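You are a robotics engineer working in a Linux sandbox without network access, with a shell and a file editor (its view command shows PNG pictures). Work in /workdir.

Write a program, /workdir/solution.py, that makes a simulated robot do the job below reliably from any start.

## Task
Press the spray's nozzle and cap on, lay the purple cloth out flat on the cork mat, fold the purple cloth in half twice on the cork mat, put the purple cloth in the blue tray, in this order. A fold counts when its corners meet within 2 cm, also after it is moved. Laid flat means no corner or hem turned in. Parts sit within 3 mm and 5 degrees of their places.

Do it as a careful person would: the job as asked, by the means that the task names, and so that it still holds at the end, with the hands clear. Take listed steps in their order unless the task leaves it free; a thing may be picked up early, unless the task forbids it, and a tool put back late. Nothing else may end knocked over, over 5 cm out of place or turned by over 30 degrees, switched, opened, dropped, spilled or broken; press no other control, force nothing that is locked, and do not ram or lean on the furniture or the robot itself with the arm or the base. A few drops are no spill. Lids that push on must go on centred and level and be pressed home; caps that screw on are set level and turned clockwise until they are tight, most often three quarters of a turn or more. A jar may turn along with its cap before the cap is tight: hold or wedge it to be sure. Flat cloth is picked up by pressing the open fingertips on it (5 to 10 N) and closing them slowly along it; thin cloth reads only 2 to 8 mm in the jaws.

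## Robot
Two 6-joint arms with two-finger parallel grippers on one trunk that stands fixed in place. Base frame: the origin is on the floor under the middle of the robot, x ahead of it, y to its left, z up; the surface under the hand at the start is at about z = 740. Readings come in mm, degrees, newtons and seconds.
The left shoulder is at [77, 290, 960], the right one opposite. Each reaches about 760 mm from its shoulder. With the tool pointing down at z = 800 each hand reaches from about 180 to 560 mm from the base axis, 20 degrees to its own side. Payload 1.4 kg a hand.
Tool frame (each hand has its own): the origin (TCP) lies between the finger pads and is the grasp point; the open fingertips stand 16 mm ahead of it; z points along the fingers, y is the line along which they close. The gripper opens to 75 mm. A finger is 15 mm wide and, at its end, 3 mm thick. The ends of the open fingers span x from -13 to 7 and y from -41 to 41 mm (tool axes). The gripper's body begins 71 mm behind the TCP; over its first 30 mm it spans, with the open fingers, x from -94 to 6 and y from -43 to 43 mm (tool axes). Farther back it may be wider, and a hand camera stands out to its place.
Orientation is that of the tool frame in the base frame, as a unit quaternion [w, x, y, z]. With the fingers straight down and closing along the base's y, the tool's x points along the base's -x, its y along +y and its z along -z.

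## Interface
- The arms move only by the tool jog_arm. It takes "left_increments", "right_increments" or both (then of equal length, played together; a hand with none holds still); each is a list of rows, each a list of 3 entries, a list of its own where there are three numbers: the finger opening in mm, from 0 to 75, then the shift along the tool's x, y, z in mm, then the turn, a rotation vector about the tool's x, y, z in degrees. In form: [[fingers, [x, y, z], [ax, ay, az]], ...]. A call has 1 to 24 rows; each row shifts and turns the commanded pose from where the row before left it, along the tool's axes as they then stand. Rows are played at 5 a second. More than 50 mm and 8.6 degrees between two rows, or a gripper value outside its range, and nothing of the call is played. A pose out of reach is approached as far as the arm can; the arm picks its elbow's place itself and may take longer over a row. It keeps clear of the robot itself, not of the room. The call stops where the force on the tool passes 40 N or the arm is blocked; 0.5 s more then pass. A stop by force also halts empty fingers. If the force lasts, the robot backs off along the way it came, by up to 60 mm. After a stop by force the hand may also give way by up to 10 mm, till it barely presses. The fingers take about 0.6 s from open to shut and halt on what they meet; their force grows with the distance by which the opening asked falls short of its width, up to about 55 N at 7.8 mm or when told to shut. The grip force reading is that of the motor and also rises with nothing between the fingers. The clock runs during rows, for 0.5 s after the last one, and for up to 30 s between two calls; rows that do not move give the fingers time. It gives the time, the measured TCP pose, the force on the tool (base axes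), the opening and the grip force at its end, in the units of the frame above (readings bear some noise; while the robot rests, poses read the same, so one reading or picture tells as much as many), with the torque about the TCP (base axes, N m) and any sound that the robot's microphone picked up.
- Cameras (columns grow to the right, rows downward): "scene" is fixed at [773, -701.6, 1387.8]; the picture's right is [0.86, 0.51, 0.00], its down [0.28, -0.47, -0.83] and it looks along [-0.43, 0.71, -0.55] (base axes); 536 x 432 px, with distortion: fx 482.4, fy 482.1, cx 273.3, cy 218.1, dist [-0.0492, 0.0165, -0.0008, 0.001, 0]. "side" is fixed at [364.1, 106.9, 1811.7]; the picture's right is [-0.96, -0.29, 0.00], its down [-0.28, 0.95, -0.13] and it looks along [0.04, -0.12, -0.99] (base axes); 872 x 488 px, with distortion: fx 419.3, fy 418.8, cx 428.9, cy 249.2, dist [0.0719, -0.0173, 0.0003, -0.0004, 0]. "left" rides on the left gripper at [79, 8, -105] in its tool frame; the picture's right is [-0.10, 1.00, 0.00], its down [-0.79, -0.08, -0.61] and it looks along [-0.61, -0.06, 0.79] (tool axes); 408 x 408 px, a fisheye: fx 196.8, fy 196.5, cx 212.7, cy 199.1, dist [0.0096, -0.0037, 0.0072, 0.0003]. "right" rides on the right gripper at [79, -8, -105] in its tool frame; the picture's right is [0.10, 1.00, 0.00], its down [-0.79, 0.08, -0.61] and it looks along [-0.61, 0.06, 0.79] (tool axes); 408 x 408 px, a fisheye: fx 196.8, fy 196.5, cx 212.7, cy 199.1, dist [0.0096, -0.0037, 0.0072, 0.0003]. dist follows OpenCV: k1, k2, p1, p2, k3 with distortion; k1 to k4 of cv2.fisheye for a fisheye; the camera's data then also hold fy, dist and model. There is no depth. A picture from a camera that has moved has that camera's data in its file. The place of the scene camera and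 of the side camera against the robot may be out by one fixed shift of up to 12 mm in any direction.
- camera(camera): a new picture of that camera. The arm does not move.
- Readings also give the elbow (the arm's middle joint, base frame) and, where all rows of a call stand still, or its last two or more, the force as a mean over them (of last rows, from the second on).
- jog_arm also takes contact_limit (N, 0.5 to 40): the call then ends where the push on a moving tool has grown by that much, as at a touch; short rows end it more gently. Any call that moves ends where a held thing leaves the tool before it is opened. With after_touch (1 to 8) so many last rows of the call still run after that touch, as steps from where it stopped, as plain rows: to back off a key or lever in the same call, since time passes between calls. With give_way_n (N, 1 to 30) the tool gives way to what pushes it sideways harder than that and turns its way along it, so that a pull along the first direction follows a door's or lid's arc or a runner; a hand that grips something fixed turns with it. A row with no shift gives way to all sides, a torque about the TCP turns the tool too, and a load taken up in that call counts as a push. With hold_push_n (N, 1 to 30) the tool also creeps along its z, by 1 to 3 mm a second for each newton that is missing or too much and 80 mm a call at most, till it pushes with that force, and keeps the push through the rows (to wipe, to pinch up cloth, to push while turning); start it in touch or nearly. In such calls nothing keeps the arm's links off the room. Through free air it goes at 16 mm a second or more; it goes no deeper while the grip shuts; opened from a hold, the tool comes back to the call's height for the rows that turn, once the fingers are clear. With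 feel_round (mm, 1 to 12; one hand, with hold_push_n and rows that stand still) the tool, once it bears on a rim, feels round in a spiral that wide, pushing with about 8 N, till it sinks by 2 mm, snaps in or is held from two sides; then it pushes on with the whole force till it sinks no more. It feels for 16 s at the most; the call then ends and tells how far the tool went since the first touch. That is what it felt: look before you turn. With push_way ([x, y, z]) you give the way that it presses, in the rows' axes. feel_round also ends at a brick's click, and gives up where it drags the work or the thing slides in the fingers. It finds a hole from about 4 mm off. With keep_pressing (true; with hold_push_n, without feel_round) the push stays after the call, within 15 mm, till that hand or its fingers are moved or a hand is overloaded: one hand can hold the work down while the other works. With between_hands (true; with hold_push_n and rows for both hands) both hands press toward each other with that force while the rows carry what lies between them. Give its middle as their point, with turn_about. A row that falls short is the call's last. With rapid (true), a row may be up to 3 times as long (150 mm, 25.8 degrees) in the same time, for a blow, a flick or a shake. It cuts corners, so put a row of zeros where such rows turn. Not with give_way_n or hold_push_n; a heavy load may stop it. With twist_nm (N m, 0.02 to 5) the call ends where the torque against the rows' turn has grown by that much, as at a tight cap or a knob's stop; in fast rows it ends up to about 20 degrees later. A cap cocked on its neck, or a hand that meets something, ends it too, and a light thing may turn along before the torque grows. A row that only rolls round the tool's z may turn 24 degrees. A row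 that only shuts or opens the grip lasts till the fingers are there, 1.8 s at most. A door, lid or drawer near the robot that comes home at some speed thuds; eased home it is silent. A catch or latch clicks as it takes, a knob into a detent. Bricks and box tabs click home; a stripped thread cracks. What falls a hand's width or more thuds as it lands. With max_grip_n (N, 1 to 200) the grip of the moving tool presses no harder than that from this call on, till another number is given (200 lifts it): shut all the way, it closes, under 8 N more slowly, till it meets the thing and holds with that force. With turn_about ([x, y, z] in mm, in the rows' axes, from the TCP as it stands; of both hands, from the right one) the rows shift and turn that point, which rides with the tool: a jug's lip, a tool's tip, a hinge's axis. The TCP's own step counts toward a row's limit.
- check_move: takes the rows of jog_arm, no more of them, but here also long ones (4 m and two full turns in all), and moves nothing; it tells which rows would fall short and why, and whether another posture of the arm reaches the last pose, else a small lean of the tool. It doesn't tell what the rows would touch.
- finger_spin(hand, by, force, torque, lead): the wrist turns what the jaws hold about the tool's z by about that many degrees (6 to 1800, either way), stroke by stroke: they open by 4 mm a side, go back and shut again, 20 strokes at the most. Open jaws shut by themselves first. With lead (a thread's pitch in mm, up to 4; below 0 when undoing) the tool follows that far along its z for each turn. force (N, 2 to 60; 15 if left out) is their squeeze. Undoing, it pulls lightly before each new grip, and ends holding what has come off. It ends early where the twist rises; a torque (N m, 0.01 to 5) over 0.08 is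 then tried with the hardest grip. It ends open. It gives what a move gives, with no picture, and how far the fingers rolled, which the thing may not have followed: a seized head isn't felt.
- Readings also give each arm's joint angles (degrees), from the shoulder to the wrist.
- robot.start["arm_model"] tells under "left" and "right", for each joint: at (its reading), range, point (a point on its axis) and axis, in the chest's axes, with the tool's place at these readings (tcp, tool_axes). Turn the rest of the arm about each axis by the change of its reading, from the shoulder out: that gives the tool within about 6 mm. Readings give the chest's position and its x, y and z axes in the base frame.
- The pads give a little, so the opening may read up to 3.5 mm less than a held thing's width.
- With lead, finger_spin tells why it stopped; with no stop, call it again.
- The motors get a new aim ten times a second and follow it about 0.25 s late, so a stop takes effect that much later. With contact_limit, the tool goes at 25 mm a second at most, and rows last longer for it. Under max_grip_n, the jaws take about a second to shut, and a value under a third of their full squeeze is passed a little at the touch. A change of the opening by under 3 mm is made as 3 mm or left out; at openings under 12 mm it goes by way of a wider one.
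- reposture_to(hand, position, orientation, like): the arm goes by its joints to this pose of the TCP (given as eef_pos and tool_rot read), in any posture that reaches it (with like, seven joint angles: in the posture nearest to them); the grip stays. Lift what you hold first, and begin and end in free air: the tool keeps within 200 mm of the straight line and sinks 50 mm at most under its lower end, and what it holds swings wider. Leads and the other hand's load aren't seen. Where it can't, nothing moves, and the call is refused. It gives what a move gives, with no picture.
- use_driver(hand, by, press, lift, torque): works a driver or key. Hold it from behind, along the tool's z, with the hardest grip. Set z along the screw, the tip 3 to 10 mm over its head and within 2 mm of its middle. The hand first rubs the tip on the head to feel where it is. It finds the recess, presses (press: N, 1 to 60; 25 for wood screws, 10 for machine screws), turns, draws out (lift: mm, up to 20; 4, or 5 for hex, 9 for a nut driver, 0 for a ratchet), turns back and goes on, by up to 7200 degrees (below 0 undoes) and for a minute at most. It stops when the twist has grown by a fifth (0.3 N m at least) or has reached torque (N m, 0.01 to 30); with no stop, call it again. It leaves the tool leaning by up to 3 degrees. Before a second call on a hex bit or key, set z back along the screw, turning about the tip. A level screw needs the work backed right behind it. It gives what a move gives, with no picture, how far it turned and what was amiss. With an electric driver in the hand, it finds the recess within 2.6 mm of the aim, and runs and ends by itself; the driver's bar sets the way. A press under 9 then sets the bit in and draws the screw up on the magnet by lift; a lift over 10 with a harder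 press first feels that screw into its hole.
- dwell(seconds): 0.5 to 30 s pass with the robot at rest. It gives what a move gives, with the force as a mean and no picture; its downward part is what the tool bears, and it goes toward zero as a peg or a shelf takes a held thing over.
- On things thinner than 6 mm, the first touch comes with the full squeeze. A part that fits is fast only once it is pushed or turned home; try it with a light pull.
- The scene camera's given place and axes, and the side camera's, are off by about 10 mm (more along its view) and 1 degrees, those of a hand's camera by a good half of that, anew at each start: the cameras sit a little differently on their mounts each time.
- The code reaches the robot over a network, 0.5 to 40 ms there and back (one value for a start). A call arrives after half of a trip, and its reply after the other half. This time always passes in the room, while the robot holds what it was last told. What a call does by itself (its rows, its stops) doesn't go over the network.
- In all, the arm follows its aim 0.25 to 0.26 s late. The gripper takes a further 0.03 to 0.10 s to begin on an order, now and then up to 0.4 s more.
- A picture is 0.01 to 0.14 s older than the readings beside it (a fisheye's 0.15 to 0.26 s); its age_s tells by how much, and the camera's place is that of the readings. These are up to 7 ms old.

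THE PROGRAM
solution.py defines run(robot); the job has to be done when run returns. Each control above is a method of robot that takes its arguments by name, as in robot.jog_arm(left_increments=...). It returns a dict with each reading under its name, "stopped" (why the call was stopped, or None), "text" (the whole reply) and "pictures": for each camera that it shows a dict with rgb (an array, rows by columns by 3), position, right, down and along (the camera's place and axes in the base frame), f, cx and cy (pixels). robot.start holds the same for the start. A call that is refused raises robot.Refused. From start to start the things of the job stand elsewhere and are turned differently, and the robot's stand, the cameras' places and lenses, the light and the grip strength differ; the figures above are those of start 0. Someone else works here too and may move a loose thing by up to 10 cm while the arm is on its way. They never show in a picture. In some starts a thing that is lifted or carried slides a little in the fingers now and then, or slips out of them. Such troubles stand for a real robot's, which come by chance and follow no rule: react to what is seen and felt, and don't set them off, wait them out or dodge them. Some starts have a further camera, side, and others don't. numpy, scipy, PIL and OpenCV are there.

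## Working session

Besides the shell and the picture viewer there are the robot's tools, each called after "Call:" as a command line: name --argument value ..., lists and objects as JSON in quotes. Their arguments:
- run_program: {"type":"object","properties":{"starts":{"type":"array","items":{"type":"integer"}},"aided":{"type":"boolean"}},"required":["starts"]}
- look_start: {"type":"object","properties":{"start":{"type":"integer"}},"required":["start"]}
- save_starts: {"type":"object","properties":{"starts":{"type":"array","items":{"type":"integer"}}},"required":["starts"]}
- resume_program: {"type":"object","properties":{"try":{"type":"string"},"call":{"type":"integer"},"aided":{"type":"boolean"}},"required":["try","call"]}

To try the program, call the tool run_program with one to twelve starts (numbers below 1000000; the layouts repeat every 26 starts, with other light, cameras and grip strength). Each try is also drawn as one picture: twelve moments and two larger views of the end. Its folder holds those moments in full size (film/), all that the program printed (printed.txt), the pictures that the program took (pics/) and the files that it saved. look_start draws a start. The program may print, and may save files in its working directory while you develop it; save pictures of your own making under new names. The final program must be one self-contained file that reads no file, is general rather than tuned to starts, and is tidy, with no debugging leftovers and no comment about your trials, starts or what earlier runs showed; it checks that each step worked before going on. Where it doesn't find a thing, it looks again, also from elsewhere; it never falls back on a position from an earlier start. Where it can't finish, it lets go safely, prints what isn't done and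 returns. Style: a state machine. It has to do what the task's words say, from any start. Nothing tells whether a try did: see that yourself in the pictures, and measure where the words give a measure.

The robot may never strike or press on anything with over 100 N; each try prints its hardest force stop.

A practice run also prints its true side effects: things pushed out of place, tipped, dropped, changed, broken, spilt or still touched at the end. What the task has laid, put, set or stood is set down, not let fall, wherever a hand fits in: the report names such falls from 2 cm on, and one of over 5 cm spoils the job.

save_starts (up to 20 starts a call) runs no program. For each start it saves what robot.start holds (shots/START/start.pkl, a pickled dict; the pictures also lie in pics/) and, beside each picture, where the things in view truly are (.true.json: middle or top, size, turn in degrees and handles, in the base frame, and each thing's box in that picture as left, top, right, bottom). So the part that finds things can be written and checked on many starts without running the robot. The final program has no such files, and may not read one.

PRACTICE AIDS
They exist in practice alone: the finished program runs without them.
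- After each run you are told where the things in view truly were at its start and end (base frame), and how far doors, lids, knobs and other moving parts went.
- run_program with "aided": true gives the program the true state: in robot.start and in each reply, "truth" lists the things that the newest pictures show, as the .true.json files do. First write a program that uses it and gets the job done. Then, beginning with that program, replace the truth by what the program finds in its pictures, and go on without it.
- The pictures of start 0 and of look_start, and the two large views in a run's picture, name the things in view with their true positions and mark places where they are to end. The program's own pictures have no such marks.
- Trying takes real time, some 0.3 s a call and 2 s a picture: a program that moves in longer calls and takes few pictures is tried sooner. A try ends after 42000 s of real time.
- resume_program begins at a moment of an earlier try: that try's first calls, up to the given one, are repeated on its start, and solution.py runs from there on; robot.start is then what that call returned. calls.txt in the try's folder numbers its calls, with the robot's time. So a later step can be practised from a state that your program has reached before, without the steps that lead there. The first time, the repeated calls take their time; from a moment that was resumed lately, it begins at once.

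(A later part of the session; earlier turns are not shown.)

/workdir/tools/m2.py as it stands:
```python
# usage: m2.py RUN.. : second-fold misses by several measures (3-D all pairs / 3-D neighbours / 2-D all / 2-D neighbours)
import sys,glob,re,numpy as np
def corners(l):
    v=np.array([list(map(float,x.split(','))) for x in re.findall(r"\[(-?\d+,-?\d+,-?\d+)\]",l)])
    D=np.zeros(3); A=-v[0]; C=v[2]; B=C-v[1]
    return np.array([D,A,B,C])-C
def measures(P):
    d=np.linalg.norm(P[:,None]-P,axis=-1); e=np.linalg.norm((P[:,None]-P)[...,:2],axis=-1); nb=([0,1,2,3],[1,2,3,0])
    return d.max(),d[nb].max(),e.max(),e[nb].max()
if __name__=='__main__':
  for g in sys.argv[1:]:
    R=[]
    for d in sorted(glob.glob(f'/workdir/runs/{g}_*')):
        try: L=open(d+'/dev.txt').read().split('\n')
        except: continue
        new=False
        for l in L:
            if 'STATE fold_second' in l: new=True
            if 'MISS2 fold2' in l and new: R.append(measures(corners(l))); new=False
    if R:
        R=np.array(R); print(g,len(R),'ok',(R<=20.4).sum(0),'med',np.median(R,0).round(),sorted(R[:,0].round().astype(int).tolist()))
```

Call:
run_program --starts '[26,27,29,31,32,36,39,41,42,43,45,47]' --aided true

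```text
start 26: the program ran to its end; ended at 1503 s after 964 calls; force stops 0; side effects: none; picture: runs/142_start26/film.png
truly, at the start (base frame, mm): screen spray bottle middle [486.0, -245.0, 797.0], turned -74.0 degrees; black spray nozzle middle [389.0, -268.0, 748.0], turned 77.0 degrees; teal spray cap middle [341.0, -250.0, 753.0], turned 71.0 degrees; purple cloth middle [371.0, 323.0, 759.0], its own corners [[451.0, 321.0, 743.0], [423.0, 248.0, 741.0], [302.0, 335.0, 741.0], [381.0, 419.0, 741.0]], 24% lying open; cork mat top [438.0, -20.0, 743.0], turned -90.0 degrees; blue tray top [633.0, 310.0, 744.0], turned -90.0 degrees; new display middle [391.0, -406.0, 755.0], turned -90.0 degrees; cracked display middle [458.0, -557.0, 775.0], turned -90.0 degrees; blue keypad cover middle [458.0, -583.0, 777.0], turned -90.0 degrees; small parts board middle [463.0, -406.0, 746.0], turned -90.0 degrees; red scrap tray middle [463.0, -751.0, 752.0], turned -90.0 degrees
truly, at the end (base frame, mm): screen spray bottle middle [484.0, -243.0, 797.0], turned -74.0 degrees; teal spray cap middle [484.0, -243.0, 850.0], turned 154.0 degrees; purple cloth middle [440.0, -8.0, 746.0], its own corners [[573.0, -139.0, 744.0], [321.0, -118.0, 744.0], [299.0, 139.0, 747.0], [582.0, 118.0, 744.0]], 87% lying open; cork mat top [438.0, -20.0, 743.0], turned -90.0 degrees; blue tray top [634.0, 314.0, 744.0], turned -90.0 degrees; new display middle [391.0, -406.0, 755.0], turned -90.0 degrees; small parts board middle [463.0, -406.0, 746.0], turned -90.0 degrees; blue tray middle [634.0, 314.0, 755.0], turned -90.0 degrees

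start 27: the program ran to its end; ended at 1507 s after 1028 calls; force stops 0; side effects: none; picture: runs/142_start27/film.png
truly, at the start (base frame, mm): screen spray bottle middle [488.0, -296.0, 797.0], turned 156.0 degrees; black spray nozzle middle [517.0, -355.0, 748.0], turned 59.0 degrees; teal spray cap middle [403.0, -334.0, 753.0], turned -171.0 degrees; purple cloth middle [457.0, 277.0, 761.0], its own corners [[535.0, 284.0, 752.0], [496.0, 222.0, 741.0], [389.0, 252.0, 741.0], [397.0, 376.0, 741.0]], 30% lying open; cork mat top [538.0, -70.0, 743.0], turned -90.0 degrees; blue tray top [733.0, 260.0, 744.0], turned -90.0 degrees; new display middle [491.0, -456.0, 755.0], turned -90.0 degrees; cracked display middle [558.0, -607.0, 775.0], turned -90.0 degrees; small parts board middle [563.0, -456.0, 746.0], turned -90.0 degrees; blue keypad cover middle [558.0, -633.0, 777.0], turned -90.0 degrees
truly, at the end (base frame, mm): screen spray bottle middle [489.0, -295.0, 797.0], turned 156.0 degrees; teal spray cap middle [489.0, -295.0, 850.0], turned 45.0 degrees; purple cloth middle [734.0, 259.0, 748.0], its own corners [[696.0, 171.0, 751.0], [693.0, 172.0, 748.0], [714.0, 165.0, 757.0], [700.0, 163.0, 750.0]], 27% lying open; cork mat top [538.0, -70.0, 743.0], turned -90.0 degrees; blue tray top [733.0, 261.0, 744.0], turned -90.0 degrees; blue tray middle [733.0, 261.0, 755.0], turned -90.0 degrees; new display middle [491.0, -456.0, 755.0], turned -90.0 degrees; small parts board middle [563.0, -456.0, 746.0], turned -90.0 degrees

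start 29: the program ran to its end; ended at 1513 s after 1058 calls; force stops 0; side effects: cl cloth is still touched; picture: runs/142_start29/film.png
truly, at the start (base frame, mm): screen spray bottle middle [352.0, -407.0, 797.0], turned -98.0 degrees; black spray nozzle middle [435.0, -234.0, 748.0], turned -66.0 degrees; teal spray cap middle [425.0, -281.0, 753.0], turned -25.0 degrees; purple cloth middle [435.0, 336.0, 760.0], its own corners [[512.0, 374.0, 743.0], [502.0, 288.0, 742.0], [373.0, 289.0, 741.0], [401.0, 379.0, 793.0]], 24% lying open; cork mat top [488.0, -20.0, 743.0], turned -90.0 degrees; blue tray top [683.0, 310.0, 744.0], turned -90.0 degrees; new display middle [441.0, -406.0, 755.0], turned -90.0 degrees; steel display retainer middle [508.0, -557.0, 775.0], turned -90.0 degrees; cracked display middle [508.0, -557.0, 775.0], turned -90.0 degrees; blue keypad cover middle [508.0, -583.0, 777.0], turned -90.0 degrees; small parts board middle [513.0, -406.0, 746.0], turned -90.0 degrees
truly, at the end (base frame, mm): screen spray bottle middle [351.0, -406.0, 797.0], turned -98.0 degrees; teal spray cap middle [351.0, -406.0, 850.0], turned -105.0 degrees; purple cloth middle [397.0, -11.0, 751.0], its own corners [[458.0, -157.0, 752.0], [464.0, -157.0, 744.0], [468.0, 95.0, 793.0], [473.0, 94.0, 796.0]], 47% lying open; cork mat top [488.0, -20.0, 743.0], turned -90.0 degrees; blue tray top [683.0, 310.0, 744.0], turned -90.0 degrees; blue tray middle [683.0, 310.0, 755.0], turned -90.0 degrees

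start 31: the program ran to its end; ended at 1531 s after 1056 calls; force stops 0; side effects: none; picture: runs/142_start31/film.png
truly, at the start (base frame, mm): screen spray bottle middle [431.0, -272.0, 797.0], turned 127.0 degrees; black spray nozzle middle [368.0, -245.0, 748.0], turned -67.0 degrees; teal spray cap middle [328.0, -317.0, 753.0], turned 93.0 degrees; purple cloth middle [437.0, 316.0, 762.0], its own corners [[512.0, 361.0, 742.0], [512.0, 274.0, 741.0], [378.0, 270.0, 741.0], [401.0, 403.0, 741.0]], 26% lying open; cork mat top [488.0, -20.0, 743.0], turned -90.0 degrees; blue tray top [683.0, 310.0, 744.0], turned -90.0 degrees; new display middle [441.0, -406.0, 755.0], turned -90.0 degrees; cracked display middle [508.0, -557.0, 775.0], turned -90.0 degrees; blue keypad cover middle [508.0, -583.0, 777.0], turned -90.0 degrees; small parts board middle [513.0, -406.0, 746.0], turned -90.0 degrees
truly, at the end (base frame, mm): screen spray bottle middle [432.0, -274.0, 797.0], turned 127.0 degrees; teal spray cap middle [432.0, -274.0, 850.0], turned 66.0 degrees; purple cloth middle [542.0, -39.0, 750.0], its own corners [[546.0, 105.0, 746.0], [621.0, 110.0, 759.0], [611.0, -179.0, 745.0], [595.0, -181.0, 748.0]], 50% lying open; cork mat top [488.0, -20.0, 743.0], turned -90.0 degrees; blue tray top [683.0, 311.0, 744.0], turned -90.0 degrees; blue tray middle [683.0, 311.0, 755.0], turned -90.0 degrees; small parts board middle [513.0, -406.0, 746.0], turned -90.0 degrees; new display middle [441.0, -406.0, 755.0], turned -90.0 degrees; cracked display middle [508.0, -557.0, 775.0], turned -90.0 degrees; blue keypad cover middle [508.0, -583.0, 777.0], turned -90.0 degrees; keypad cellphone leaflet middle [747.0, -583.0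, 873.0], turned -90.0 degrees

start 32: the program ran to its end; ended at 1533 s after 1041 calls; force stops 1, the hardest at 41 N; side effects: none; picture: runs/142_start32/film.png
truly, at the start (base frame, mm): screen spray bottle middle [599.0, -309.0, 797.0], turned 13.0 degrees; black spray nozzle middle [357.0, -319.0, 748.0], turned -60.0 degrees; teal spray cap middle [430.0, -328.0, 753.0], turned -111.0 degrees; purple cloth middle [398.0, 292.0, 759.0], its own corners [[478.0, 321.0, 741.0], [451.0, 239.0, 742.0], [314.0, 256.0, 741.0], [339.0, 386.0, 741.0]], 28% lying open; cork mat top [438.0, -70.0, 743.0], turned -90.0 degrees; blue tray top [633.0, 260.0, 744.0], turned -90.0 degrees; new display middle [391.0, -456.0, 755.0], turned -90.0 degrees; cracked display middle [458.0, -607.0, 775.0], turned -90.0 degrees; small parts board middle [463.0, -456.0, 746.0], turned -90.0 degrees; blue keypad cover middle [458.0, -633.0, 777.0], turned -90.0 degrees
truly, at the end (base frame, mm): screen spray bottle middle [597.0, -306.0, 797.0], turned 13.0 degrees; teal spray cap middle [597.0, -306.0, 850.0], turned 104.0 degrees; purple cloth middle [448.0, -51.0, 746.0], its own corners [[307.0, -134.0, 773.0], [576.0, -94.0, 756.0], [591.0, 90.0, 744.0], [300.0, 79.0, 752.0]], 81% lying open; cork mat top [438.0, -70.0, 743.0], turned -90.0 degrees; blue tray top [633.0, 263.0, 744.0], turned -91.0 degrees; new display middle [391.0, -456.0, 755.0], turned -90.0 degrees; small parts board middle [463.0, -456.0, 746.0], turned -90.0 degrees; blue tray middle [633.0, 263.0, 755.0], turned -91.0 degrees; cracked display middle [458.0, -607.0, 775.0], turned -90.0 degrees

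start 36: the program ran to its end; ended at 1504 s after 1032 calls; force stops 0; side effects: none; picture: runs/142_start36/film.png
truly, at the start (base frame, mm): screen spray bottle middle [462.0, -276.0, 797.0], turned -55.0 degrees; black spray nozzle middle [406.0, -268.0, 748.0], turned -148.0 degrees; teal spray cap middle [629.0, -252.0, 753.0], turned 48.0 degrees; purple cloth middle [472.0, 343.0, 759.0], its own corners [[556.0, 360.0, 741.0], [522.0, 282.0, 742.0], [387.0, 318.0, 741.0], [416.0, 461.0, 741.0]], 31% lying open; cork mat top [538.0, -20.0, 743.0], turned -90.0 degrees; blue tray top [733.0, 310.0, 744.0], turned -90.0 degrees; new display middle [491.0, -406.0, 755.0], turned -90.0 degrees; cracked display middle [558.0, -557.0, 775.0], turned -90.0 degrees; blue keypad cover middle [558.0, -583.0, 777.0], turned -90.0 degrees; small parts board middle [563.0, -406.0, 746.0], turned -90.0 degrees
truly, at the end (base frame, mm): screen spray bottle middle [460.0, -279.0, 797.0], turned -55.0 degrees; teal spray cap middle [460.0, -279.0, 850.0], turned -133.0 degrees; purple cloth middle [461.0, -80.0, 749.0], its own corners [[542.0, -127.0, 760.0], [536.0, -155.0, 746.0], [538.0, -130.0, 744.0], [520.0, -145.0, 750.0]], 27% lying open; cork mat top [538.0, -20.0, 743.0], turned -90.0 degrees; blue tray top [733.0, 311.0, 744.0], turned -90.0 degrees; new display middle [491.0, -406.0, 755.0], turned -90.0 degrees; small parts board middle [563.0, -406.0, 746.0], turned -90.0 degrees; blue tray middle [733.0, 311.0, 755.0], turned -90.0 degrees; cracked display middle [558.0, -557.0, 775.0], turned -90.0 degrees; blue keypad cover middle [558.0, -583.0, 777.0], turned -90.0 degrees

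start 39: the program ran to its end; ended at 1505 s after 1012 calls; force stops 0; side effects: none; picture: runs/142_start39/film.png
truly, at the start (base frame, mm): screen spray bottle middle [483.0, -340.0, 797.0], turned -126.0 degrees; black spray nozzle middle [547.0, -359.0, 748.0], turned -7.0 degrees; teal spray cap middle [553.0, -301.0, 753.0], turned 38.0 degrees; purple cloth middle [456.0, 293.0, 760.0], its own corners [[522.0, 349.0, 742.0], [541.0, 237.0, 744.0], [377.0, 265.0, 741.0], [452.0, 407.0, 747.0]], 26% lying open; cork mat top [488.0, -70.0, 743.0], turned -90.0 degrees; blue tray top [683.0, 260.0, 744.0], turned -90.0 degrees; new display middle [441.0, -456.0, 755.0], turned -90.0 degrees; cracked display middle [508.0, -607.0, 775.0], turned -90.0 degrees; small parts board middle [513.0, -456.0, 746.0], turned -90.0 degrees; blue keypad cover middle [508.0, -633.0, 777.0], turned -90.0 degrees
truly, at the end (base frame, mm): screen spray bottle middle [483.0, -338.0, 797.0], turned -126.0 degrees; teal spray cap middle [483.0, -338.0, 850.0], turned 76.0 degrees; purple cloth middle [398.0, -124.0, 750.0], its own corners [[463.0, -192.0, 754.0], [468.0, -195.0, 745.0], [470.0, -194.0, 744.0], [471.0, -181.0, 744.0]], 26% lying open; cork mat top [488.0, -70.0, 743.0], turned -90.0 degrees; blue tray top [684.0, 263.0, 744.0], turned -90.0 degrees; new display middle [441.0, -456.0, 755.0], turned -90.0 degrees; small parts board middle [513.0, -456.0, 746.0], turned -90.0 degrees; blue tray middle [684.0, 263.0, 755.0], turned -90.0 degrees; cracked display middle [508.0, -607.0, 775.0], turned -90.0 degrees; blue keypad cover middle [508.0, -633.0, 777.0], turned -90.0 degrees

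start 41: the program ran to its end; ended at 1501 s after 957 calls; force stops 0; side effects: none; picture: runs/142_start41/film.png
truly, at the start (base frame, mm): screen spray bottle middle [508.0, -315.0, 797.0], turned 51.0 degrees; black spray nozzle middle [395.0, -326.0, 748.0], turned -157.0 degrees; teal spray cap middle [304.0, -304.0, 753.0], turned -119.0 degrees; purple cloth middle [384.0, 272.0, 759.0], its own corners [[462.0, 310.0, 755.0], [441.0, 230.0, 741.0], [299.0, 249.0, 741.0], [301.0, 367.0, 751.0]], 29% lying open; cork mat top [438.0, -70.0, 743.0], turned -90.0 degrees; blue tray top [633.0, 260.0, 744.0], turned -90.0 degrees; new display middle [391.0, -456.0, 755.0], turned -90.0 degrees
truly, at the end (base frame, mm): screen spray bottle middle [507.0, -315.0, 797.0], turned 51.0 degrees; teal spray cap middle [507.0, -315.0, 850.0], turned 176.0 degrees; purple cloth middle [367.0, -51.0, 747.0], its own corners [[423.0, 98.0, 758.0], [409.0, 97.0, 744.0], [447.0, -186.0, 748.0], [445.0, -177.0, 764.0]], 48% lying open; cork mat top [438.0, -70.0, 743.0], turned -90.0 degrees; blue tray top [633.0, 260.0, 744.0], turned -90.0 degrees; blue tray middle [633.0, 260.0, 755.0], turned -90.0 degrees; small parts board middle [463.0, -456.0, 746.0], turned -90.0 degrees; new display middle [391.0, -456.0, 755.0], turned -90.0 degrees

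start 42: the program ran to its end; ended at 1533 s after 992 calls; force stops 0; side effects: none; picture: runs/142_start42/film.png
truly, at the start (base frame, mm): screen spray bottle middle [425.0, -261.0, 797.0], turned 76.0 degrees; black spray nozzle middle [394.0, -315.0, 748.0], turned -15.0 degrees; teal spray cap middle [343.0, -309.0, 753.0], turned 44.0 degrees; purple cloth middle [433.0, 327.0, 758.0], its own corners [[515.0, 338.0, 750.0], [482.0, 263.0, 742.0], [354.0, 322.0, 741.0], [360.0, 437.0, 741.0]], 29% lying open; cork mat top [488.0, -20.0, 743.0], turned -90.0 degrees; blue tray top [683.0, 310.0, 744.0], turned -90.0 degrees; new display middle [441.0, -406.0, 755.0], turned -90.0 degrees; cracked display middle [508.0, -557.0, 775.0], turned -90.0 degrees; blue keypad cover middle [508.0, -583.0, 777.0], turned -90.0 degrees; small parts board middle [513.0, -406.0, 746.0], turned -90.0 degrees
truly, at the end (base frame, mm): screen spray bottle middle [425.0, -261.0, 797.0], turned 77.0 degrees; teal spray cap middle [425.0, -261.0, 850.0], turned 159.0 degrees; purple cloth middle [399.0, -6.0, 754.0], its own corners [[351.0, -143.0, 747.0], [361.0, 128.0, 744.0], [582.0, 19.0, 745.0], [355.0, -142.0, 744.0]], 58% lying open; cork mat top [488.0, -20.0, 743.0], turned -90.0 degrees; blue tray top [684.0, 314.0, 744.0], turned -90.0 degrees; new display middle [441.0, -406.0, 755.0], turned -90.0 degrees; small parts board middle [513.0, -406.0, 746.0], turned -90.0 degrees; blue tray middle [684.0, 314.0, 755.0], turned -90.0 degrees

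start 43: the program ran to its end; ended at 1516 s after 1018 calls; force stops 0; side effects: none; picture: runs/142_start43/film.png
truly, at the start (base frame, mm): screen spray bottle middle [410.0, -359.0, 797.0], turned -82.0 degrees; black spray nozzle middle [466.0, -319.0, 748.0], turned 95.0 degrees; teal spray cap middle [761.0, -252.0, 753.0], turned 161.0 degrees; purple cloth middle [463.0, 263.0, 758.0], its own corners [[533.0, 300.0, 741.0], [535.0, 210.0, 747.0], [393.0, 216.0, 741.0], [375.0, 354.0, 741.0]], 28% lying open; cork mat top [538.0, -70.0, 743.0], turned -90.0 degrees; blue tray top [733.0, 260.0, 744.0], turned -90.0 degrees; new display middle [491.0, -456.0, 755.0], turned -90.0 degrees; cracked display middle [558.0, -607.0, 775.0], turned -90.0 degrees; blue keypad cover middle [558.0, -633.0, 777.0], turned -90.0 degrees; small parts board middle [563.0, -456.0, 746.0], turned -90.0 degrees
truly, at the end (base frame, mm): screen spray bottle middle [410.0, -359.0, 797.0], turned -82.0 degrees; teal spray cap middle [410.0, -359.0, 850.0], turned -111.0 degrees; purple cloth middle [537.0, -59.0, 745.0], its own corners [[394.0, 90.0, 747.0], [391.0, -202.0, 749.0], [680.0, -198.0, 744.0], [681.0, 82.0, 753.0]], 98% lying open; cork mat top [538.0, -70.0, 743.0], turned -90.0 degrees; blue tray top [733.0, 264.0, 744.0], turned -91.0 degrees; new display middle [491.0, -456.0, 755.0], turned -90.0 degrees; small parts board middle [563.0, -456.0, 746.0], turned -90.0 degrees; blue tray middle [733.0, 264.0, 755.0], turned -91.0 degrees; cracked display middle [558.0, -607.0, 775.0], turned -90.0 degrees

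start 45: the program ran to its end; ended at 1534 s after 1024 calls; force stops 0; side effects: none; picture: runs/142_start45/film.png
truly, at the start (base frame, mm): screen spray bottle middle [672.0, -320.0, 797.0], turned -100.0 degrees; black spray nozzle middle [499.0, -357.0, 748.0], turned 77.0 degrees; teal spray cap middle [400.0, -345.0, 753.0], turned -159.0 degrees; purple cloth middle [443.0, 279.0, 760.0], its own corners [[512.0, 337.0, 746.0], [509.0, 250.0, 741.0], [369.0, 229.0, 741.0], [363.0, 367.0, 741.0]], 28% lying open; cork mat top [488.0, -70.0, 743.0], turned -90.0 degrees; blue tray top [683.0, 260.0, 744.0], turned -90.0 degrees; new display middle [441.0, -456.0, 755.0], turned -90.0 degrees; steel display retainer middle [508.0, -607.0, 775.0], turned -90.0 degrees; cracked display middle [508.0, -607.0, 775.0], turned -90.0 degrees; small parts board middle [513.0, -456.0, 746.0], turned -90.0 degrees; blue keypad cover middle [508.0, -633.0, 777.0], turned -90.0 degrees
truly, at the end (base frame, mm): screen spray bottle middle [665.0, -321.0, 797.0], turned -99.0 degrees; teal spray cap middle [665.0, -321.0, 850.0], turned 86.0 degrees; purple cloth middle [403.0, -62.0, 747.0], its own corners [[438.0, -190.0, 767.0], [456.0, -196.0, 753.0], [471.0, 74.0, 745.0], [476.0, 68.0, 762.0]], 49% lying open; cork mat top [488.0, -70.0, 743.0], turned -90.0 degrees; blue tray top [684.0, 265.0, 744.0], turned -91.0 degrees; new display middle [441.0, -456.0, 755.0], turned -90.0 degrees; small parts board middle [513.0, -456.0, 746.0], turned -90.0 degrees; blue tray middle [684.0, 265.0, 755.0], turned -91.0 degrees; steel display retainer middle [508.0, -607.0, 775.0], turned -90.0 degrees; cracked display middle [508.0, -607.0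, 775.0], turned -90.0 degrees

start 47: the program ran to its end; ended at 1502 s after 1016 calls; force stops 0; side effects: none; picture: runs/142_start47/film.png
truly, at the start (base frame, mm): screen spray bottle middle [459.0, -352.0, 797.0], turned 105.0 degrees; black spray nozzle middle [360.0, -349.0, 748.0], turned -110.0 degrees; teal spray cap middle [541.0, -288.0, 753.0], turned -133.0 degrees; purple cloth middle [468.0, 273.0, 759.0], its own corners [[557.0, 279.0, 749.0], [516.0, 208.0, 741.0], [399.0, 274.0, 741.0], [425.0, 387.0, 741.0]], 31% lying open; cork mat top [538.0, -70.0, 743.0], turned -90.0 degrees; blue tray top [733.0, 260.0, 744.0], turned -90.0 degrees; new display middle [491.0, -456.0, 755.0], turned -90.0 degrees; steel display retainer middle [558.0, -607.0, 775.0], turned -90.0 degrees; cracked display middle [558.0, -607.0, 775.0], turned -90.0 degrees; blue keypad cover middle [558.0, -633.0, 777.0], turned -90.0 degrees; small parts board middle [563.0, -456.0, 746.0], turned -90.0 degrees
truly, at the end (base frame, mm): screen spray bottle middle [459.0, -352.0, 797.0], turned 106.0 degrees; teal spray cap middle [459.0, -352.0, 850.0], turned 120.0 degrees; purple cloth middle [519.0, -49.0, 745.0], its own corners [[365.0, 84.0, 744.0], [651.0, 85.0, 744.0], [676.0, -179.0, 744.0], [391.0, -201.0, 744.0]], 97% lying open; cork mat top [538.0, -70.0, 743.0], turned -90.0 degrees; blue tray top [733.0, 260.0, 744.0], turned -90.0 degrees; blue tray middle [733.0, 260.0, 755.0], turned -90.0 degrees; small parts board middle [563.0, -456.0, 746.0], turned -90.0 degrees; new display middle [491.0, -456.0, 755.0], turned -90.0 degrees; steel display retainer middle [558.0, -607.0, 775.0], turned -90.0 degrees;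 cracked display middle [558.0, -607.0, 775.0], turned -90.0 degrees; blue keypad cover middle [558.0, -633.0, 777.0], turned -90.0 degrees; keypad cellphone leaflet middle [797.0, -633.0, 873.0], turned -90.0 degrees
```

```bash
cd /workdir; grep -h " END " runs/142_start*/dev.txt | cut -c1-30,200-400 | head -3;  grep -ho "wall.*" runs/142_start*/dev.txt | tr '\n' ' '; echo; grep -h "STATE locate_tray" runs/142_start*/dev.txt | awk '{printf "%d ", $4}'; echo; python3 tools/h2.py 142 | cut -c1-330
```

```text
[964] END 1502.5 {'finding the
[1028] END 1507.2 {'finding th
[1058] END 1512.8 {'finding th
wall 2786 wall 2768 wall 2737 wall 2762 wall 2976 wall 2618 wall 3030 wall 2814 wall 3009 wall 2891 wall 3260 wall 2815 
359 329 271 291 307 335 327 277 290 321 401 333 
26: !the_cap_is_not_where_it_was_seen
     4sp [439]    563s S146,148,294,301 [11,12,-4],[1,-4,-2] r11 l54
     4sp [590]    806s S142,149,293,301 [-28,4,3],[3,-8,-3] r8 l43 !the_cloth_was_not_carried_all_the_ !the_left_hand_did_not_get_over_the |14sp
27: !the_fingers_did_not_get_the_cloth !the_cloth_was_not_carried_all_the_
     6sp [457]    634s S140,151,294,298 [-1,14,-16],[5,-8,-30] r13 l23 ^5 [5,21,9][9,3,1][15,8,2] 23>[20,22,22] P [5,19,8][10,2,0][14,8,1] 21>[14,16,16] TOW [20,-5,7][3,-8,0][7,-7,1] 21>[20,21,21]
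     5sp [707]   1023s S136,147,287,298 [4,16,-3],[-11,-8,2]
     3sp [829]   1213s S136,154,295,299 [17,17,-10],[-4,-7,5]
     3sp [937]   1384s S140,144,292,296 [6,16,-11],[-1,-3,-10] r7 l11 ^5 [14,22,10][15,10,2][5,6,5] 27>[18,20,20] TOW |0sp
29: !the_cap_slipped_out_of_the_fingers
     3sp [330]    409s S147,148,294,299 [-1,7,0],[9,-2,-7] r17 l3 ^40 [4,5,16][4,-3,22][1,20,1] 31>[12,14,14] TOW [4,17,8][-11,16,9][20,5,4] 33>[18,19,23]
     4sp [541]    730s S145,148,294,297 [13,11,-8],[6,-3,2] r8 l19 ^40 x
     4sp [717]   1003s S134,155,289,301 [-32,18,-1],[12,-2,-17]
     1sp [772]   1083s S146,149,291,299 [2,4,-8],[-5,9,-6] r18 l5 ^40 [15,5,11][11,-3,5][2,-12,3] 22>[23,24,24] TOW [10,-11,12][-1,-11,6][-9,-4,3] 22>[23,24,24]
     5sp [1008]  1447s S145,151,295,297 [-5,4,1],[7,-1,-10] r10 l13 |0sp
31:
     3sp [336]    430s S140,149,293,299 [-7,16,-6],[-6,3,-12] r5 l17 ^15 [4,8,11][2,-9,9][13,-3,2] 17>[15,32,32] P [6,5,7][2,-9,8][13,-3,2] 14>[14,28,28] TOW !the_fingers_did_not_get_the_cloth [6,5,8][2,-9,8][12,-3,2] 14>[14,28,28]
     3sp [517]    710s S143,146,296,297 [-2,2,-1],[-4,-12,-6] r14 l6 ^5 [-5,34,18][-6,9,15][5,12,1] 38>[24,26,26] TOW [23,19,23][3,14,22][9,1,8] 37>[28,31,31]
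     3sp [708]    990s S140,149,291,297 [5,4,-19],[-3,-4,-17] r14 l12 !the_fingers_did_not_get_both_layer S147,152,285,302 [4,-10,-21],[-30,-19,-7] r33
     3sp [902]   1266s S130,154,293,299 [-3,5,0],[5,4,0] !the_fingers_did_not_get_the_cloth |5sp
32:
     3sp [360]    443s S142,143,290,297 [-1,6,-2],[-1,4,-2] r17 l14 ^40 [9,6,13][11,3,9][-4,-5,-1] 22>[19,20,20] TOW [3,13,4][-4,8,5][-2,0,6] 14>[11,13,13] DONE
     4sp [559]    757s S147,150,295,298 [4,3,-6],[-4,-7,-18] r11 l10 ^40 [16,15,10][13,8,8][5,4,6] 24>[24,25,25] TOW [11,-8,10][5,-8,7][3,-1,2] 16>[15,16,16] DONE !the_fingers_did_not_get_the_cloth !stopped_in_row_6_(right_hand):_the
     8sp [880]   1300s S147,148,294,300 [5,16,0],[4,2,-6] r9 l21 ^40 [5,8,12][-8,11,3][-5,-5,3] 18>[21,24,24] P [6,8,5][-8,13,2][-5,-5,2] 18>[20,26,26] TOW [9,9,3][13,20,-1][-7,10,1] 23>[20,22,22] |2sp
36: !the_cap_slipped_out_of_the_fingers
     4sp [417]    530s S147,150,295,299 [16,12,-9],[9,0,-9] r35
     3sp [528]    710s S146,146,298,299 [18,6,-9],[-6,-13,-17] r30
     3sp [652]    910s S147,149,297,298 [3,-1,0],[6,-6,-3] r27
     3sp [766]   1096s S144,148,296,296 [9,9,-8],[-12,-10,-5] r17 l17 ^20 [20,35,12][17,18,1][13,11,4] 42>[40,41,41]
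     4sp [934]   1379s S147,148,293,300 [12,-3,-5],[7,-3,-11] r14 l16 ^15 |0sp
39:
     3sp [386]    473s S145,149,294,299 [7,2,-4],[1,-1,-2] r2 l9 ^25 [5,23,16][0,1,7][1,0,1] 28>[30,33,33]
     6sp [624]    850s S147,150,295,297 [11,14,-14],[5,4,-11] r8 l11 ^20 [0,22,9][1,0,6][-4,-3,7] 25>[23,28,28] TOW [10,-3,9][1,-6,0][-4,1,4] 15>[6,9,9] DONE !the_cloth_is_not_where_it_was_seen
     9sp [943]   1413s S143,146,293,298 [5,6,5],[6,1,-2] r7 l12 ^20 |0sp
41:
     7sp [437]    624s S149,150,297,300 [12,0,-17],[2,-11,-7] r10 l30
     4sp [577]    854s S147,149,295,301 [3,4,-12],[-8,-17,-13] r23
     8sp [822]   1291s S141,151,293,302 [-4,5,-11],[16,-9,-12] r21
     3sp [933]   1468s |0sp
42:
     4sp [383]    504s S143,149,292,300 [10,12,-14],[-6,1,-12] r7 l11 ^5 [14,18,18][12,7,4][12,2,2] 29>[47,48,48]
    10sp [717]   1083s S145,147,288,297 [-28,14,-4],[17,-7,-9] r21
     4sp [858]   1319s S145,148,294,297 [-2,6,2],[9,3,-1] r13 l16 ^5 [-3,13,5][1,-2,11][-4,-2,1] 16>[28,29,29] |3sp
43:
     3sp [367]    470s S148,149,292,301 [10,6,-14],[-5,-1,-3] r5 l14 ^40 [21,-15,9][18,-22,0][10,3,0] 28>[10,12,19] TOW [-14,-19,9][-21,-18,0][2,-2,1] 28>[11,13,34]
     4sp [608]    834s S145,149,291,298 [7,-1,-7],[10,2,-5] r24
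     5sp [786]   1143s S147,149,293,301 [12,7,-13],[3,4,-5] r9 l17 ^35 [2,2,13][-5,-5,0][3,3,2] 16>[13,15,15] TOW [-2,-2,11][-11,-1,0][1,0,2] 14>[13,15,21] |5sp
45:
     3sp [449]    541s S149,149,292,300 [7,1,-1],[-1,2,-4] r3 l7 ^40 [8,2,17][6,-8,0][0,-2,2] 19>[20,26,26] P [16,-6,11][8,-12,0][0,-3,1] 20>[12,15,15] TOW [-16,-13,11][-21,-12,0][-5,1,1] 24>[15,18,18] DONE
    16sp [989]   1487s |0sp
47:
     7sp [474]    678s S140,154,296,299 [-6,-2,-4],[-24,-13,2] r25
     3sp [592]    862s S148,148,295,298 [1,4,-8],[11,0,-14] r13 l7 ^35 [-16,4,9][-10,-11,9][-7,2,6] 18>[17,30,30] P [-18,2,7][-12,-13,2][-7,1,4] 19>[21,27,27] TOW [-23,0,3][-32,-4,0][-4,5,5] 32>[32,33,33]
     3sp [782]   1143s S145,149,298,303 [-3,7,0],[7,3,2] r13 l10 ^20 [10,11,4][6,-4,8][-2,1,2] 16>[19,20,20] P [10,11,4][6,-4,7][-2,1,2] 15>[16,18,18] TOW [9,-7,4][-3,-8,5][-2,1,1] 13>[13,15,22] |5sp
 40 median [ 4.   6.  -6.   2.5 -2.5 -6. ] mad [8.9 6.7 7.4 9.6 6.7 5.9] sd [11.   6.3  6.3  9.4  6.3  6.9] both<=13 0.48
```

```bash
cd /workdir; python3 tools/sp.py 142 | cut -c1-700; grep -n -B9 -A6 "stopped in row" runs/142_start32/dev.txt | cut -c1-220
```

```text
26: F:50 E>322:73 E<266:97 E>291:99 | SE>286:47 E<328:66 E>279:97 E<274:98 | SE>273:50 E>293:51 P<212:54 P>245:56 P<208:56 P>203:75 P!:35 P<232:69 P>247:82 E<242:88 E>249:84 F:40 ?!:47 E>239:86 
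27: F:34 E<331:36 P!:35 P298!:28 P<198:59 E>270:96 | Q:23 F:45 E>281:57 P<241:92 E>280:99 | SE>295:46 E<269:61 E>281:98 | SE>282:43 E<280:52 E>281:99 | 
29: F:47 E<264:72 E>262:98 | Q:37 E>330:69 E<279:96 E>280:98 | Q:32 E>264:38 E<319:48 E>271:95 | SE>267:98 | Q:38 E<271:49 E>275:42 P<235:64 E>280:99 | 
31: F:39 E>221:61 E<271:97 | Q:40 E>301:76 E<278:96 | Q:57 E>290:73 E<284:97 | SE>251:54 E<318:62 E>283:96 | SE>281:42 E<280:42 P!:40 P<222:51 
32: F:28 E>328:61 E<270:95 | Q:38 E>204:31 P<167:39 E>243:97 | Q:34 E>313:40 E<241:57 P!:56 P<205:64 P!:32 P>215:56 P<237:95 | Q:40 
36: F:36 E<317:51 E>259:84 E<277:100 | SE>271:46 E<284:54 E>281:101 | SE>278:98 E<283:98 E>280:99 | SE>275:49 E>318:85 E<275:98 | Q:23 E>249:46 P<204:87 E>285:98 | 
39: F:37 E<303:46 E>272:97 | Q:36 E<291:73 E>225:80 E<307:78 E>263:98 E<281:98 | Q:23 P>144:23 P<80:25 P<131:33 E>333:56 ?!:56 P>286:55 P<221:96 E>296:98 | 
41: F:36 E<336:37 P>210:81 E<289:97 E>280:95 P<232:90 E>282:98 | SE>282:47 E<283:56 E>247:99 E<276:98 | SE>281:52 E<278:56 P>235:49 P<213:60 E>182:76 P>300:83 E<289:96 E>271:99 | SE>273:43 E<281:53 E>269:100 | 
42: F:31 E<341:56 E>251:92 E<275:96 | Q:35 E<276:51 E>277:56 E<272:51 P>210:54 P<233:54 P>206:56 F:43 E>324:53 E<276:96 | SE>281:52 E<272:51 P>208:83 E>281:96 | Q:36 E>265:53 
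43: F:42 E>339:56 P<220:96 | Q:33 E>322:66 P<238:92 E>275:97 | SE>268:49 E<280:52 P>226:48 P<221:87 E>286:98 | Q:34 E<242:36 P>202:49 E>319:85 
45: F:36 E<295:82 E>264:98 | Q:15 E>207:17 P<114:21 P<198:23 P<168:26 P<173:26 P>220:32 E>255:34 P>211:38 P<159:61 E>254:90 F:43 E>325:57 E<268:94 E<248:97 E>268:96 | 
47: F:27 E<258:32 P>201:44 P<223:70 P<243:94 E>282:94 E<275:99 | SE>277:47 E<288:65 E>271:98 | Q:34 E<278:48 E>280:100 | Q:24 F:46 E>250:80 E<278:98 
295-[491]    tension 3.4 204 213
296-[495]    laid 1.0 19.25 169.54 203.55 [((-4, 8), (-1, 17, -12), (-7, 20)), ((9, 42), (8, 41, 3), (14, 45))] 37
297-[498] STATE look_at_cloth 645.6
298-[502]    QUAD look area 0.31 sides [117.1 211.6 132.3 230.7] gaps [11.1  2.6  5.9  6.4] wob 20.0
299-[502]    TRUE look 0.32 top 781.0 sides [  9. 187.  26. 157.] z [ 2.  1. 14. 11.]
300-[502] STATE spread_cloth 649.2
301-[502]    choose 73 [(3, 46), (1, 49)]
302-[506]    hover left (-44, 30) 0.0
303-[507]    hover right (75, 35) 0.0
304:[511] STOP jog_arm stopped in row 13 (right hand): the held thing left the tool; the commanded pose is now the measured one
305-[512]    pinch [('l', [7.4, -15.8, 0.6], 2.0, np.float64(2.8)), ('r', [8.7, 4.5, 5.1], 7.4, np.float64(7.3))]
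306-[518]    tension 3.0 167 181
307-[522]    laid -1.0 -3.84 125.88 173.01 [((-42, 32), (-42, 32, 0), (-44, 30)), ((81, 38), (81, 39, -1), (82, 40))] 14
308-[526] STATE look_at_cloth 703.7
309-[530]    QUAD look area 0.39 sides [182.7 136.3 188.8 278.1] gaps [21.6 20.7 25.2 23. ] wob 22.1
310-[530]    TRUE look 0.4 top 776.0 sides [  6. 205. 217. 199.] z [ 2.  1. 14.  1.]
--
445-[792]    laid -1.0 11.92 191.02 213.31 [((-72, 25), (-73, 26, 0), (-75, 25)), ((34, 10), (33, 11, 1), (37, 10))] 12
446-[796] STATE look_at_cloth 1128.1
447-[800]    QUAD look area 0.64 sides [293.  191.9 237.9 229.2] gaps [12.3  5.   9.6 11.8] wob 35.4
448-[800]    TRUE look 0.66 top 772.0 sides [285. 278. 183. 218.] z [5. 4. 6. 1.]
449-[800] STATE spread_cloth 1131.0
450-[800]    choose 17 [(2, 26), (1, 28)]
451-[804]    hover left (-37, 50) 0.0
452-[805]    hover right (44, 30) 0.0
453-[809]    pinch [('l', [0.3, -7.1, -3.7], 2.3, np.float64(6.3)), ('r', [14.3, -0.3, 3.7], 0.0, np.float64(-1.9))]
454:[813] STOP jog_arm stopped in row 6 (right hand): the force on the tool passed its limit at 41 N (the readings are from after the stop); the commanded pose is now the measured one
455:[813] FAILED stopped in row 6 (right hand): the force on the tool passed its limit at 41 N (the readings are from after the stop); the commanded pose is now the measured one
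456-[813] STATE recover 1154.3
457-[820] STATE look_at_cloth 1179.2
458-[824]    QUAD look area 0.32 sides [265.7 228.1  72.4 471.7] gaps [75.8 14.5 61.4  2.1] wob 43.0
459-[824]    TRUE look 0.34 top 781.0 sides [200. 212. 273. 153.] z [7. 1. 7. 1.]
460-[824] STATE spread_cloth 1182.7
461-[824]    choose 66 [(3, 12), (2, 49)]
462-[828]    hover left (0, 10) 0.0
463-[829]    hover right (90, 15) 0.0
464:[833] STOP jog_arm stopped in row 11 (right hand): the held thing left the tool; the commanded pose is now the measured one
465-[834]    pinch [('l', [0.6, -12.8, 0.8], 0.0, np.float64(1.1)), ('r', [-0.5, -2.1, -0.8], 2.3, np.float64(8.0))]
466:[838] STOP jog_arm stopped in row 11 (left hand): the held thing left the tool; the commanded pose is now the measured one
467-[839]    repinch left 2.0
468-[843]    tension 3.9 215 230
469-[847]    laid 1.0 0.99 202.79 221.8 [((0, 10), (2, 19, -10), (0, 20)), ((88, 15), (91, 8, -11), (59, 20))] 83
470-[851] STATE look_at_cloth 1245.4
471-[855]    QUAD look area 0.57 sides [273.3 235.3 192.1 217.6] gaps [ 8.   1.3 12.1 14.5] wob 11.2
472-[855]    TRUE look 0.55 top 780.0 sides [154. 269. 238. 103.] z [2. 1. 7. 1.]
```

```bash
cd /workdir && cat tools/f5.py; awk '/STATE check_first/{c++} c==1' runs/142_start32/dev.txt | head -60 | cut -c1-230
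```

```text
import re,glob,sys,numpy as np
R=[]
for r in sys.argv[1:]:
  for d in sorted(glob.glob(f'/workdir/runs/{r}_*')):
    lean=None;new=False
    for l in open(d+'/dev.txt'):
        if 'STATE fold_second' in l: lean=None; new=True
        m=re.search(r'   lean (\S+)',l)
        if m: lean=float(m[1])
        m=re.search(r'     down r w\S+ \((\S+), (\S+), (\S+)\)',l)
        if m and new: post=tuple(map(int,m.groups()))
        m=re.search(r'MISS1 \S+ (.*)',l)
        if m: m1=[eval(x) for x in eval(m[1])]
        m=re.search(r'MISS2 fold2 max (\d+) first (.*) second (.*)',l)
        if m and new:
            new=False
            f=[np.array(eval(x)) for x in eval(m[2])]; s=[np.array(eval(x)) for x in eval(m[3])]
            D=-s[0]; A=D-f[0]; B=-f[1]; mid=(D+A-B)/2
            R.append((int(r),post[2],int(m[1]),*mid[:2],*(D-A)[:2],*B[:2],D[2],A[2],*m1[0][:2],*m1[1][:2],int(d.split('start')[1])%26))
R=np.array(R)
print('run lean max midx midy DAx DAy Bx By Dz Az m1L m1R layout')
for r in sorted(R.tolist()): print(*['%4d'%x for x in r])
for r in set(R[:,0]):
  for k in (R[:,1]<22,R[:,1]>=22):
    X=R[k&(R[:,0]==r)&(R[:,2]<45)]
    if len(X): print(r,len(X),np.round(X.mean(0)[1:11],1),np.round(X.std(0)[3:11],1))
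[384] STATE check_first 475.5
[388]    QUAD fold1 area 0.47 sides [142.6 290.9 143.1 297.1] gaps [4.1 6.9 4.2 7.4] wob 5.7
[388]    TRUE fold1 0.48 top 764.0 sides [  6. 284.   5. 286.] z [ 1.  3. 10.  8.]
[388]    MISS1 [[0,1],[3,2]] ['[-1,6,-2]', '[-1,4,-2]']
[391]    closeup fold1 -141 88 161
[391]    APART1 -45.0 17
[394]    closeup fold1 114 88 160
[394]    APART1 45.0 14
[394] STATE take_end 489.9
[394]    corner [-1,6] 2:[0,4,10] 3:[4,5,8]
[398]    hover right (0, 22) 0.0
[398]    corner [0,2] 0:[2,1,1] 1:[8,0,3]
[402]    rake [('r', 21.0, (0, 22), '[-4,1,1]', 2.3, 9)]
[404]     taken r w2.3 (-1, 23, 1) 0:[-2,-3,8] 1:[-1,-11,15]
[409]     far r w2.3 (-2, 24, 1) 2:[-1,10,10] 3:[4,11,8]
[409]    under 0.0 0.71
[410]     lifted r w2.3 (-2, 24, 1) 0:[-2,-4,7] 1:[-1,-12,14]
[410] STATE fold_second 508.6
[410]    lean 40.0
[413]     arc w2.3 1 0:[2,-7,6] 1:[5,-16,8] 2:[20,-4,-9] 3:[18,-4,-10] | 0:[20,1,22] 1:[17,-8,24] 2:[2,4,7] 3:[4,4,6]
[415]     down r w2.3 (-5, 7, 40) 0:[20,5,20] 1:[17,-4,23] 2:[1,10,6] 3:[4,5,7]
[418]     laid r w18.3 (0, 9, 8) 0:[10,-5,17] 1:[7,-7,13] 2:[-1,8,3] 3:[4,4,4]
[418]    GOAL2 [[434.24, 112.27, -0.0, -1.0, -1.0, 0.0], [429.39, -179.59, 0.0, 1.0, -1.0, 0.0]]
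[418] STATE check_second 522.7
[422]    QUAD fold2 area 0.24 sides [144.3 145.5 151.2 147.1] gaps [2.4 6.8 6.2 5.3] wob 5.9
[422]    TRUE fold2 0.25 top 778.0 sides [ 5. 20.  6. 17.] z [17. 13.  3.  4.]
[422]    MISS2 fold2 max 22 first ['[-2,3,4]', '[4,5,1]'] second ['[-9,-6,-13]', '[-15,-8,-10]']
[425]    closeup fold2 -112 88 159
[425]    APART [19,20,20]
[426]     PILE measured top 35 DAB-C [9,6,13] [11,3,9] [-4,-5,-1] C [425,-176,747] max 22
[426] STATE stow_cloth 531.2
[431]    tray [197.1 332.9] [219.  218.7] 89.26
[435]    hover left (46, 12) 0.0
[439]     before w40.2 (46, 13, 0)  turn -1 DAB-C [9,6,13] [11,3,9] [-4,-5,-1] max 22
[441]     rake w5.9 (47, 13, 1)  turn -2 DAB-C [3,7,14] [4,1,13] [-3,-5,-1] max 20
[441]    turns [135,120,100,82,68,63,61,59,58,57,56,56,55] [45,30,10,-8,-22,-27,-29,-31,-32,-26,-17,-8,0]
[443]     tow w2.3 (-27, 14, -1) 2 turn -72 DAB-C [-6,9,11] [-2,1,11] [-2,-7,0] max 19
[445]     tow w2.3 (-31, 14, 1) 2 turn -71 DAB-C [-5,9,9] [-2,0,8] [-2,-5,0] max 17
[447]     tow w2.3 (-37, 24, 14) 2 turn -74 DAB-C [-13,6,4] [-10,-2,5] [-2,-3,6] max 14
[450]     free w15.6 (-38, 25, 16)  turn -75 DAB-C [-12,6,4] [-9,-2,5] [0,-2,6] max 14
[450] STATE check_tray 563.8
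[456]    QUAD tray area 0.25 sides [153.  142.  144.6 162.1] gaps [12.2  3.   5.  10.3] wob 8.4
[456]    TRUE tray 0.27 top 768.0 sides [ 9.  8.  6. 14.] z [17. 18. 19. 13.]
[456]    MISS2 tray max 14 first ['[7,5,-1]', '[2,0,-6]'] second ['[-3,-13,-4]', '[2,-8,1]']
[456]    inside [90.  99.5] [[-65,-104],[80,-55],[44,82],[-98,55]] -125
[459]    closeup tray -161 87 158
[459]    APART [11,13,13]
[460]     PILE measured top 25 DAB-C [3,13,4] [-4,8,5] [-2,0,6] C [564,190,756] max 14
[460] DONE 575.0
[460] PRINT again: laying it out again
[460] STATE open_square 575.0
[464]    hover left (45, 20) 0.0
[467]    pinch [('l', [2.6, 1.6, 1.2], 3.5, np.float64(7.2))]
[471] STATE look_at_cloth 600.8
[475]    QUAD look area 0.38 sides [148.4 218.7 148.4 243.9] gaps [13.2  3.   5.5 18.7] wob 13.5
[475]    TRUE look 0.39 top 775.0 sides [ 24. 210.  21. 183.] z [31.  9. 22. 18.]
[475] STATE spread_cloth 604.4
[475]    chooseR 49 [(2, 120), (1, 136)]
[479]    hover left (15, 7) 0.0
[480]    hover right (30, 40) 0.0
```

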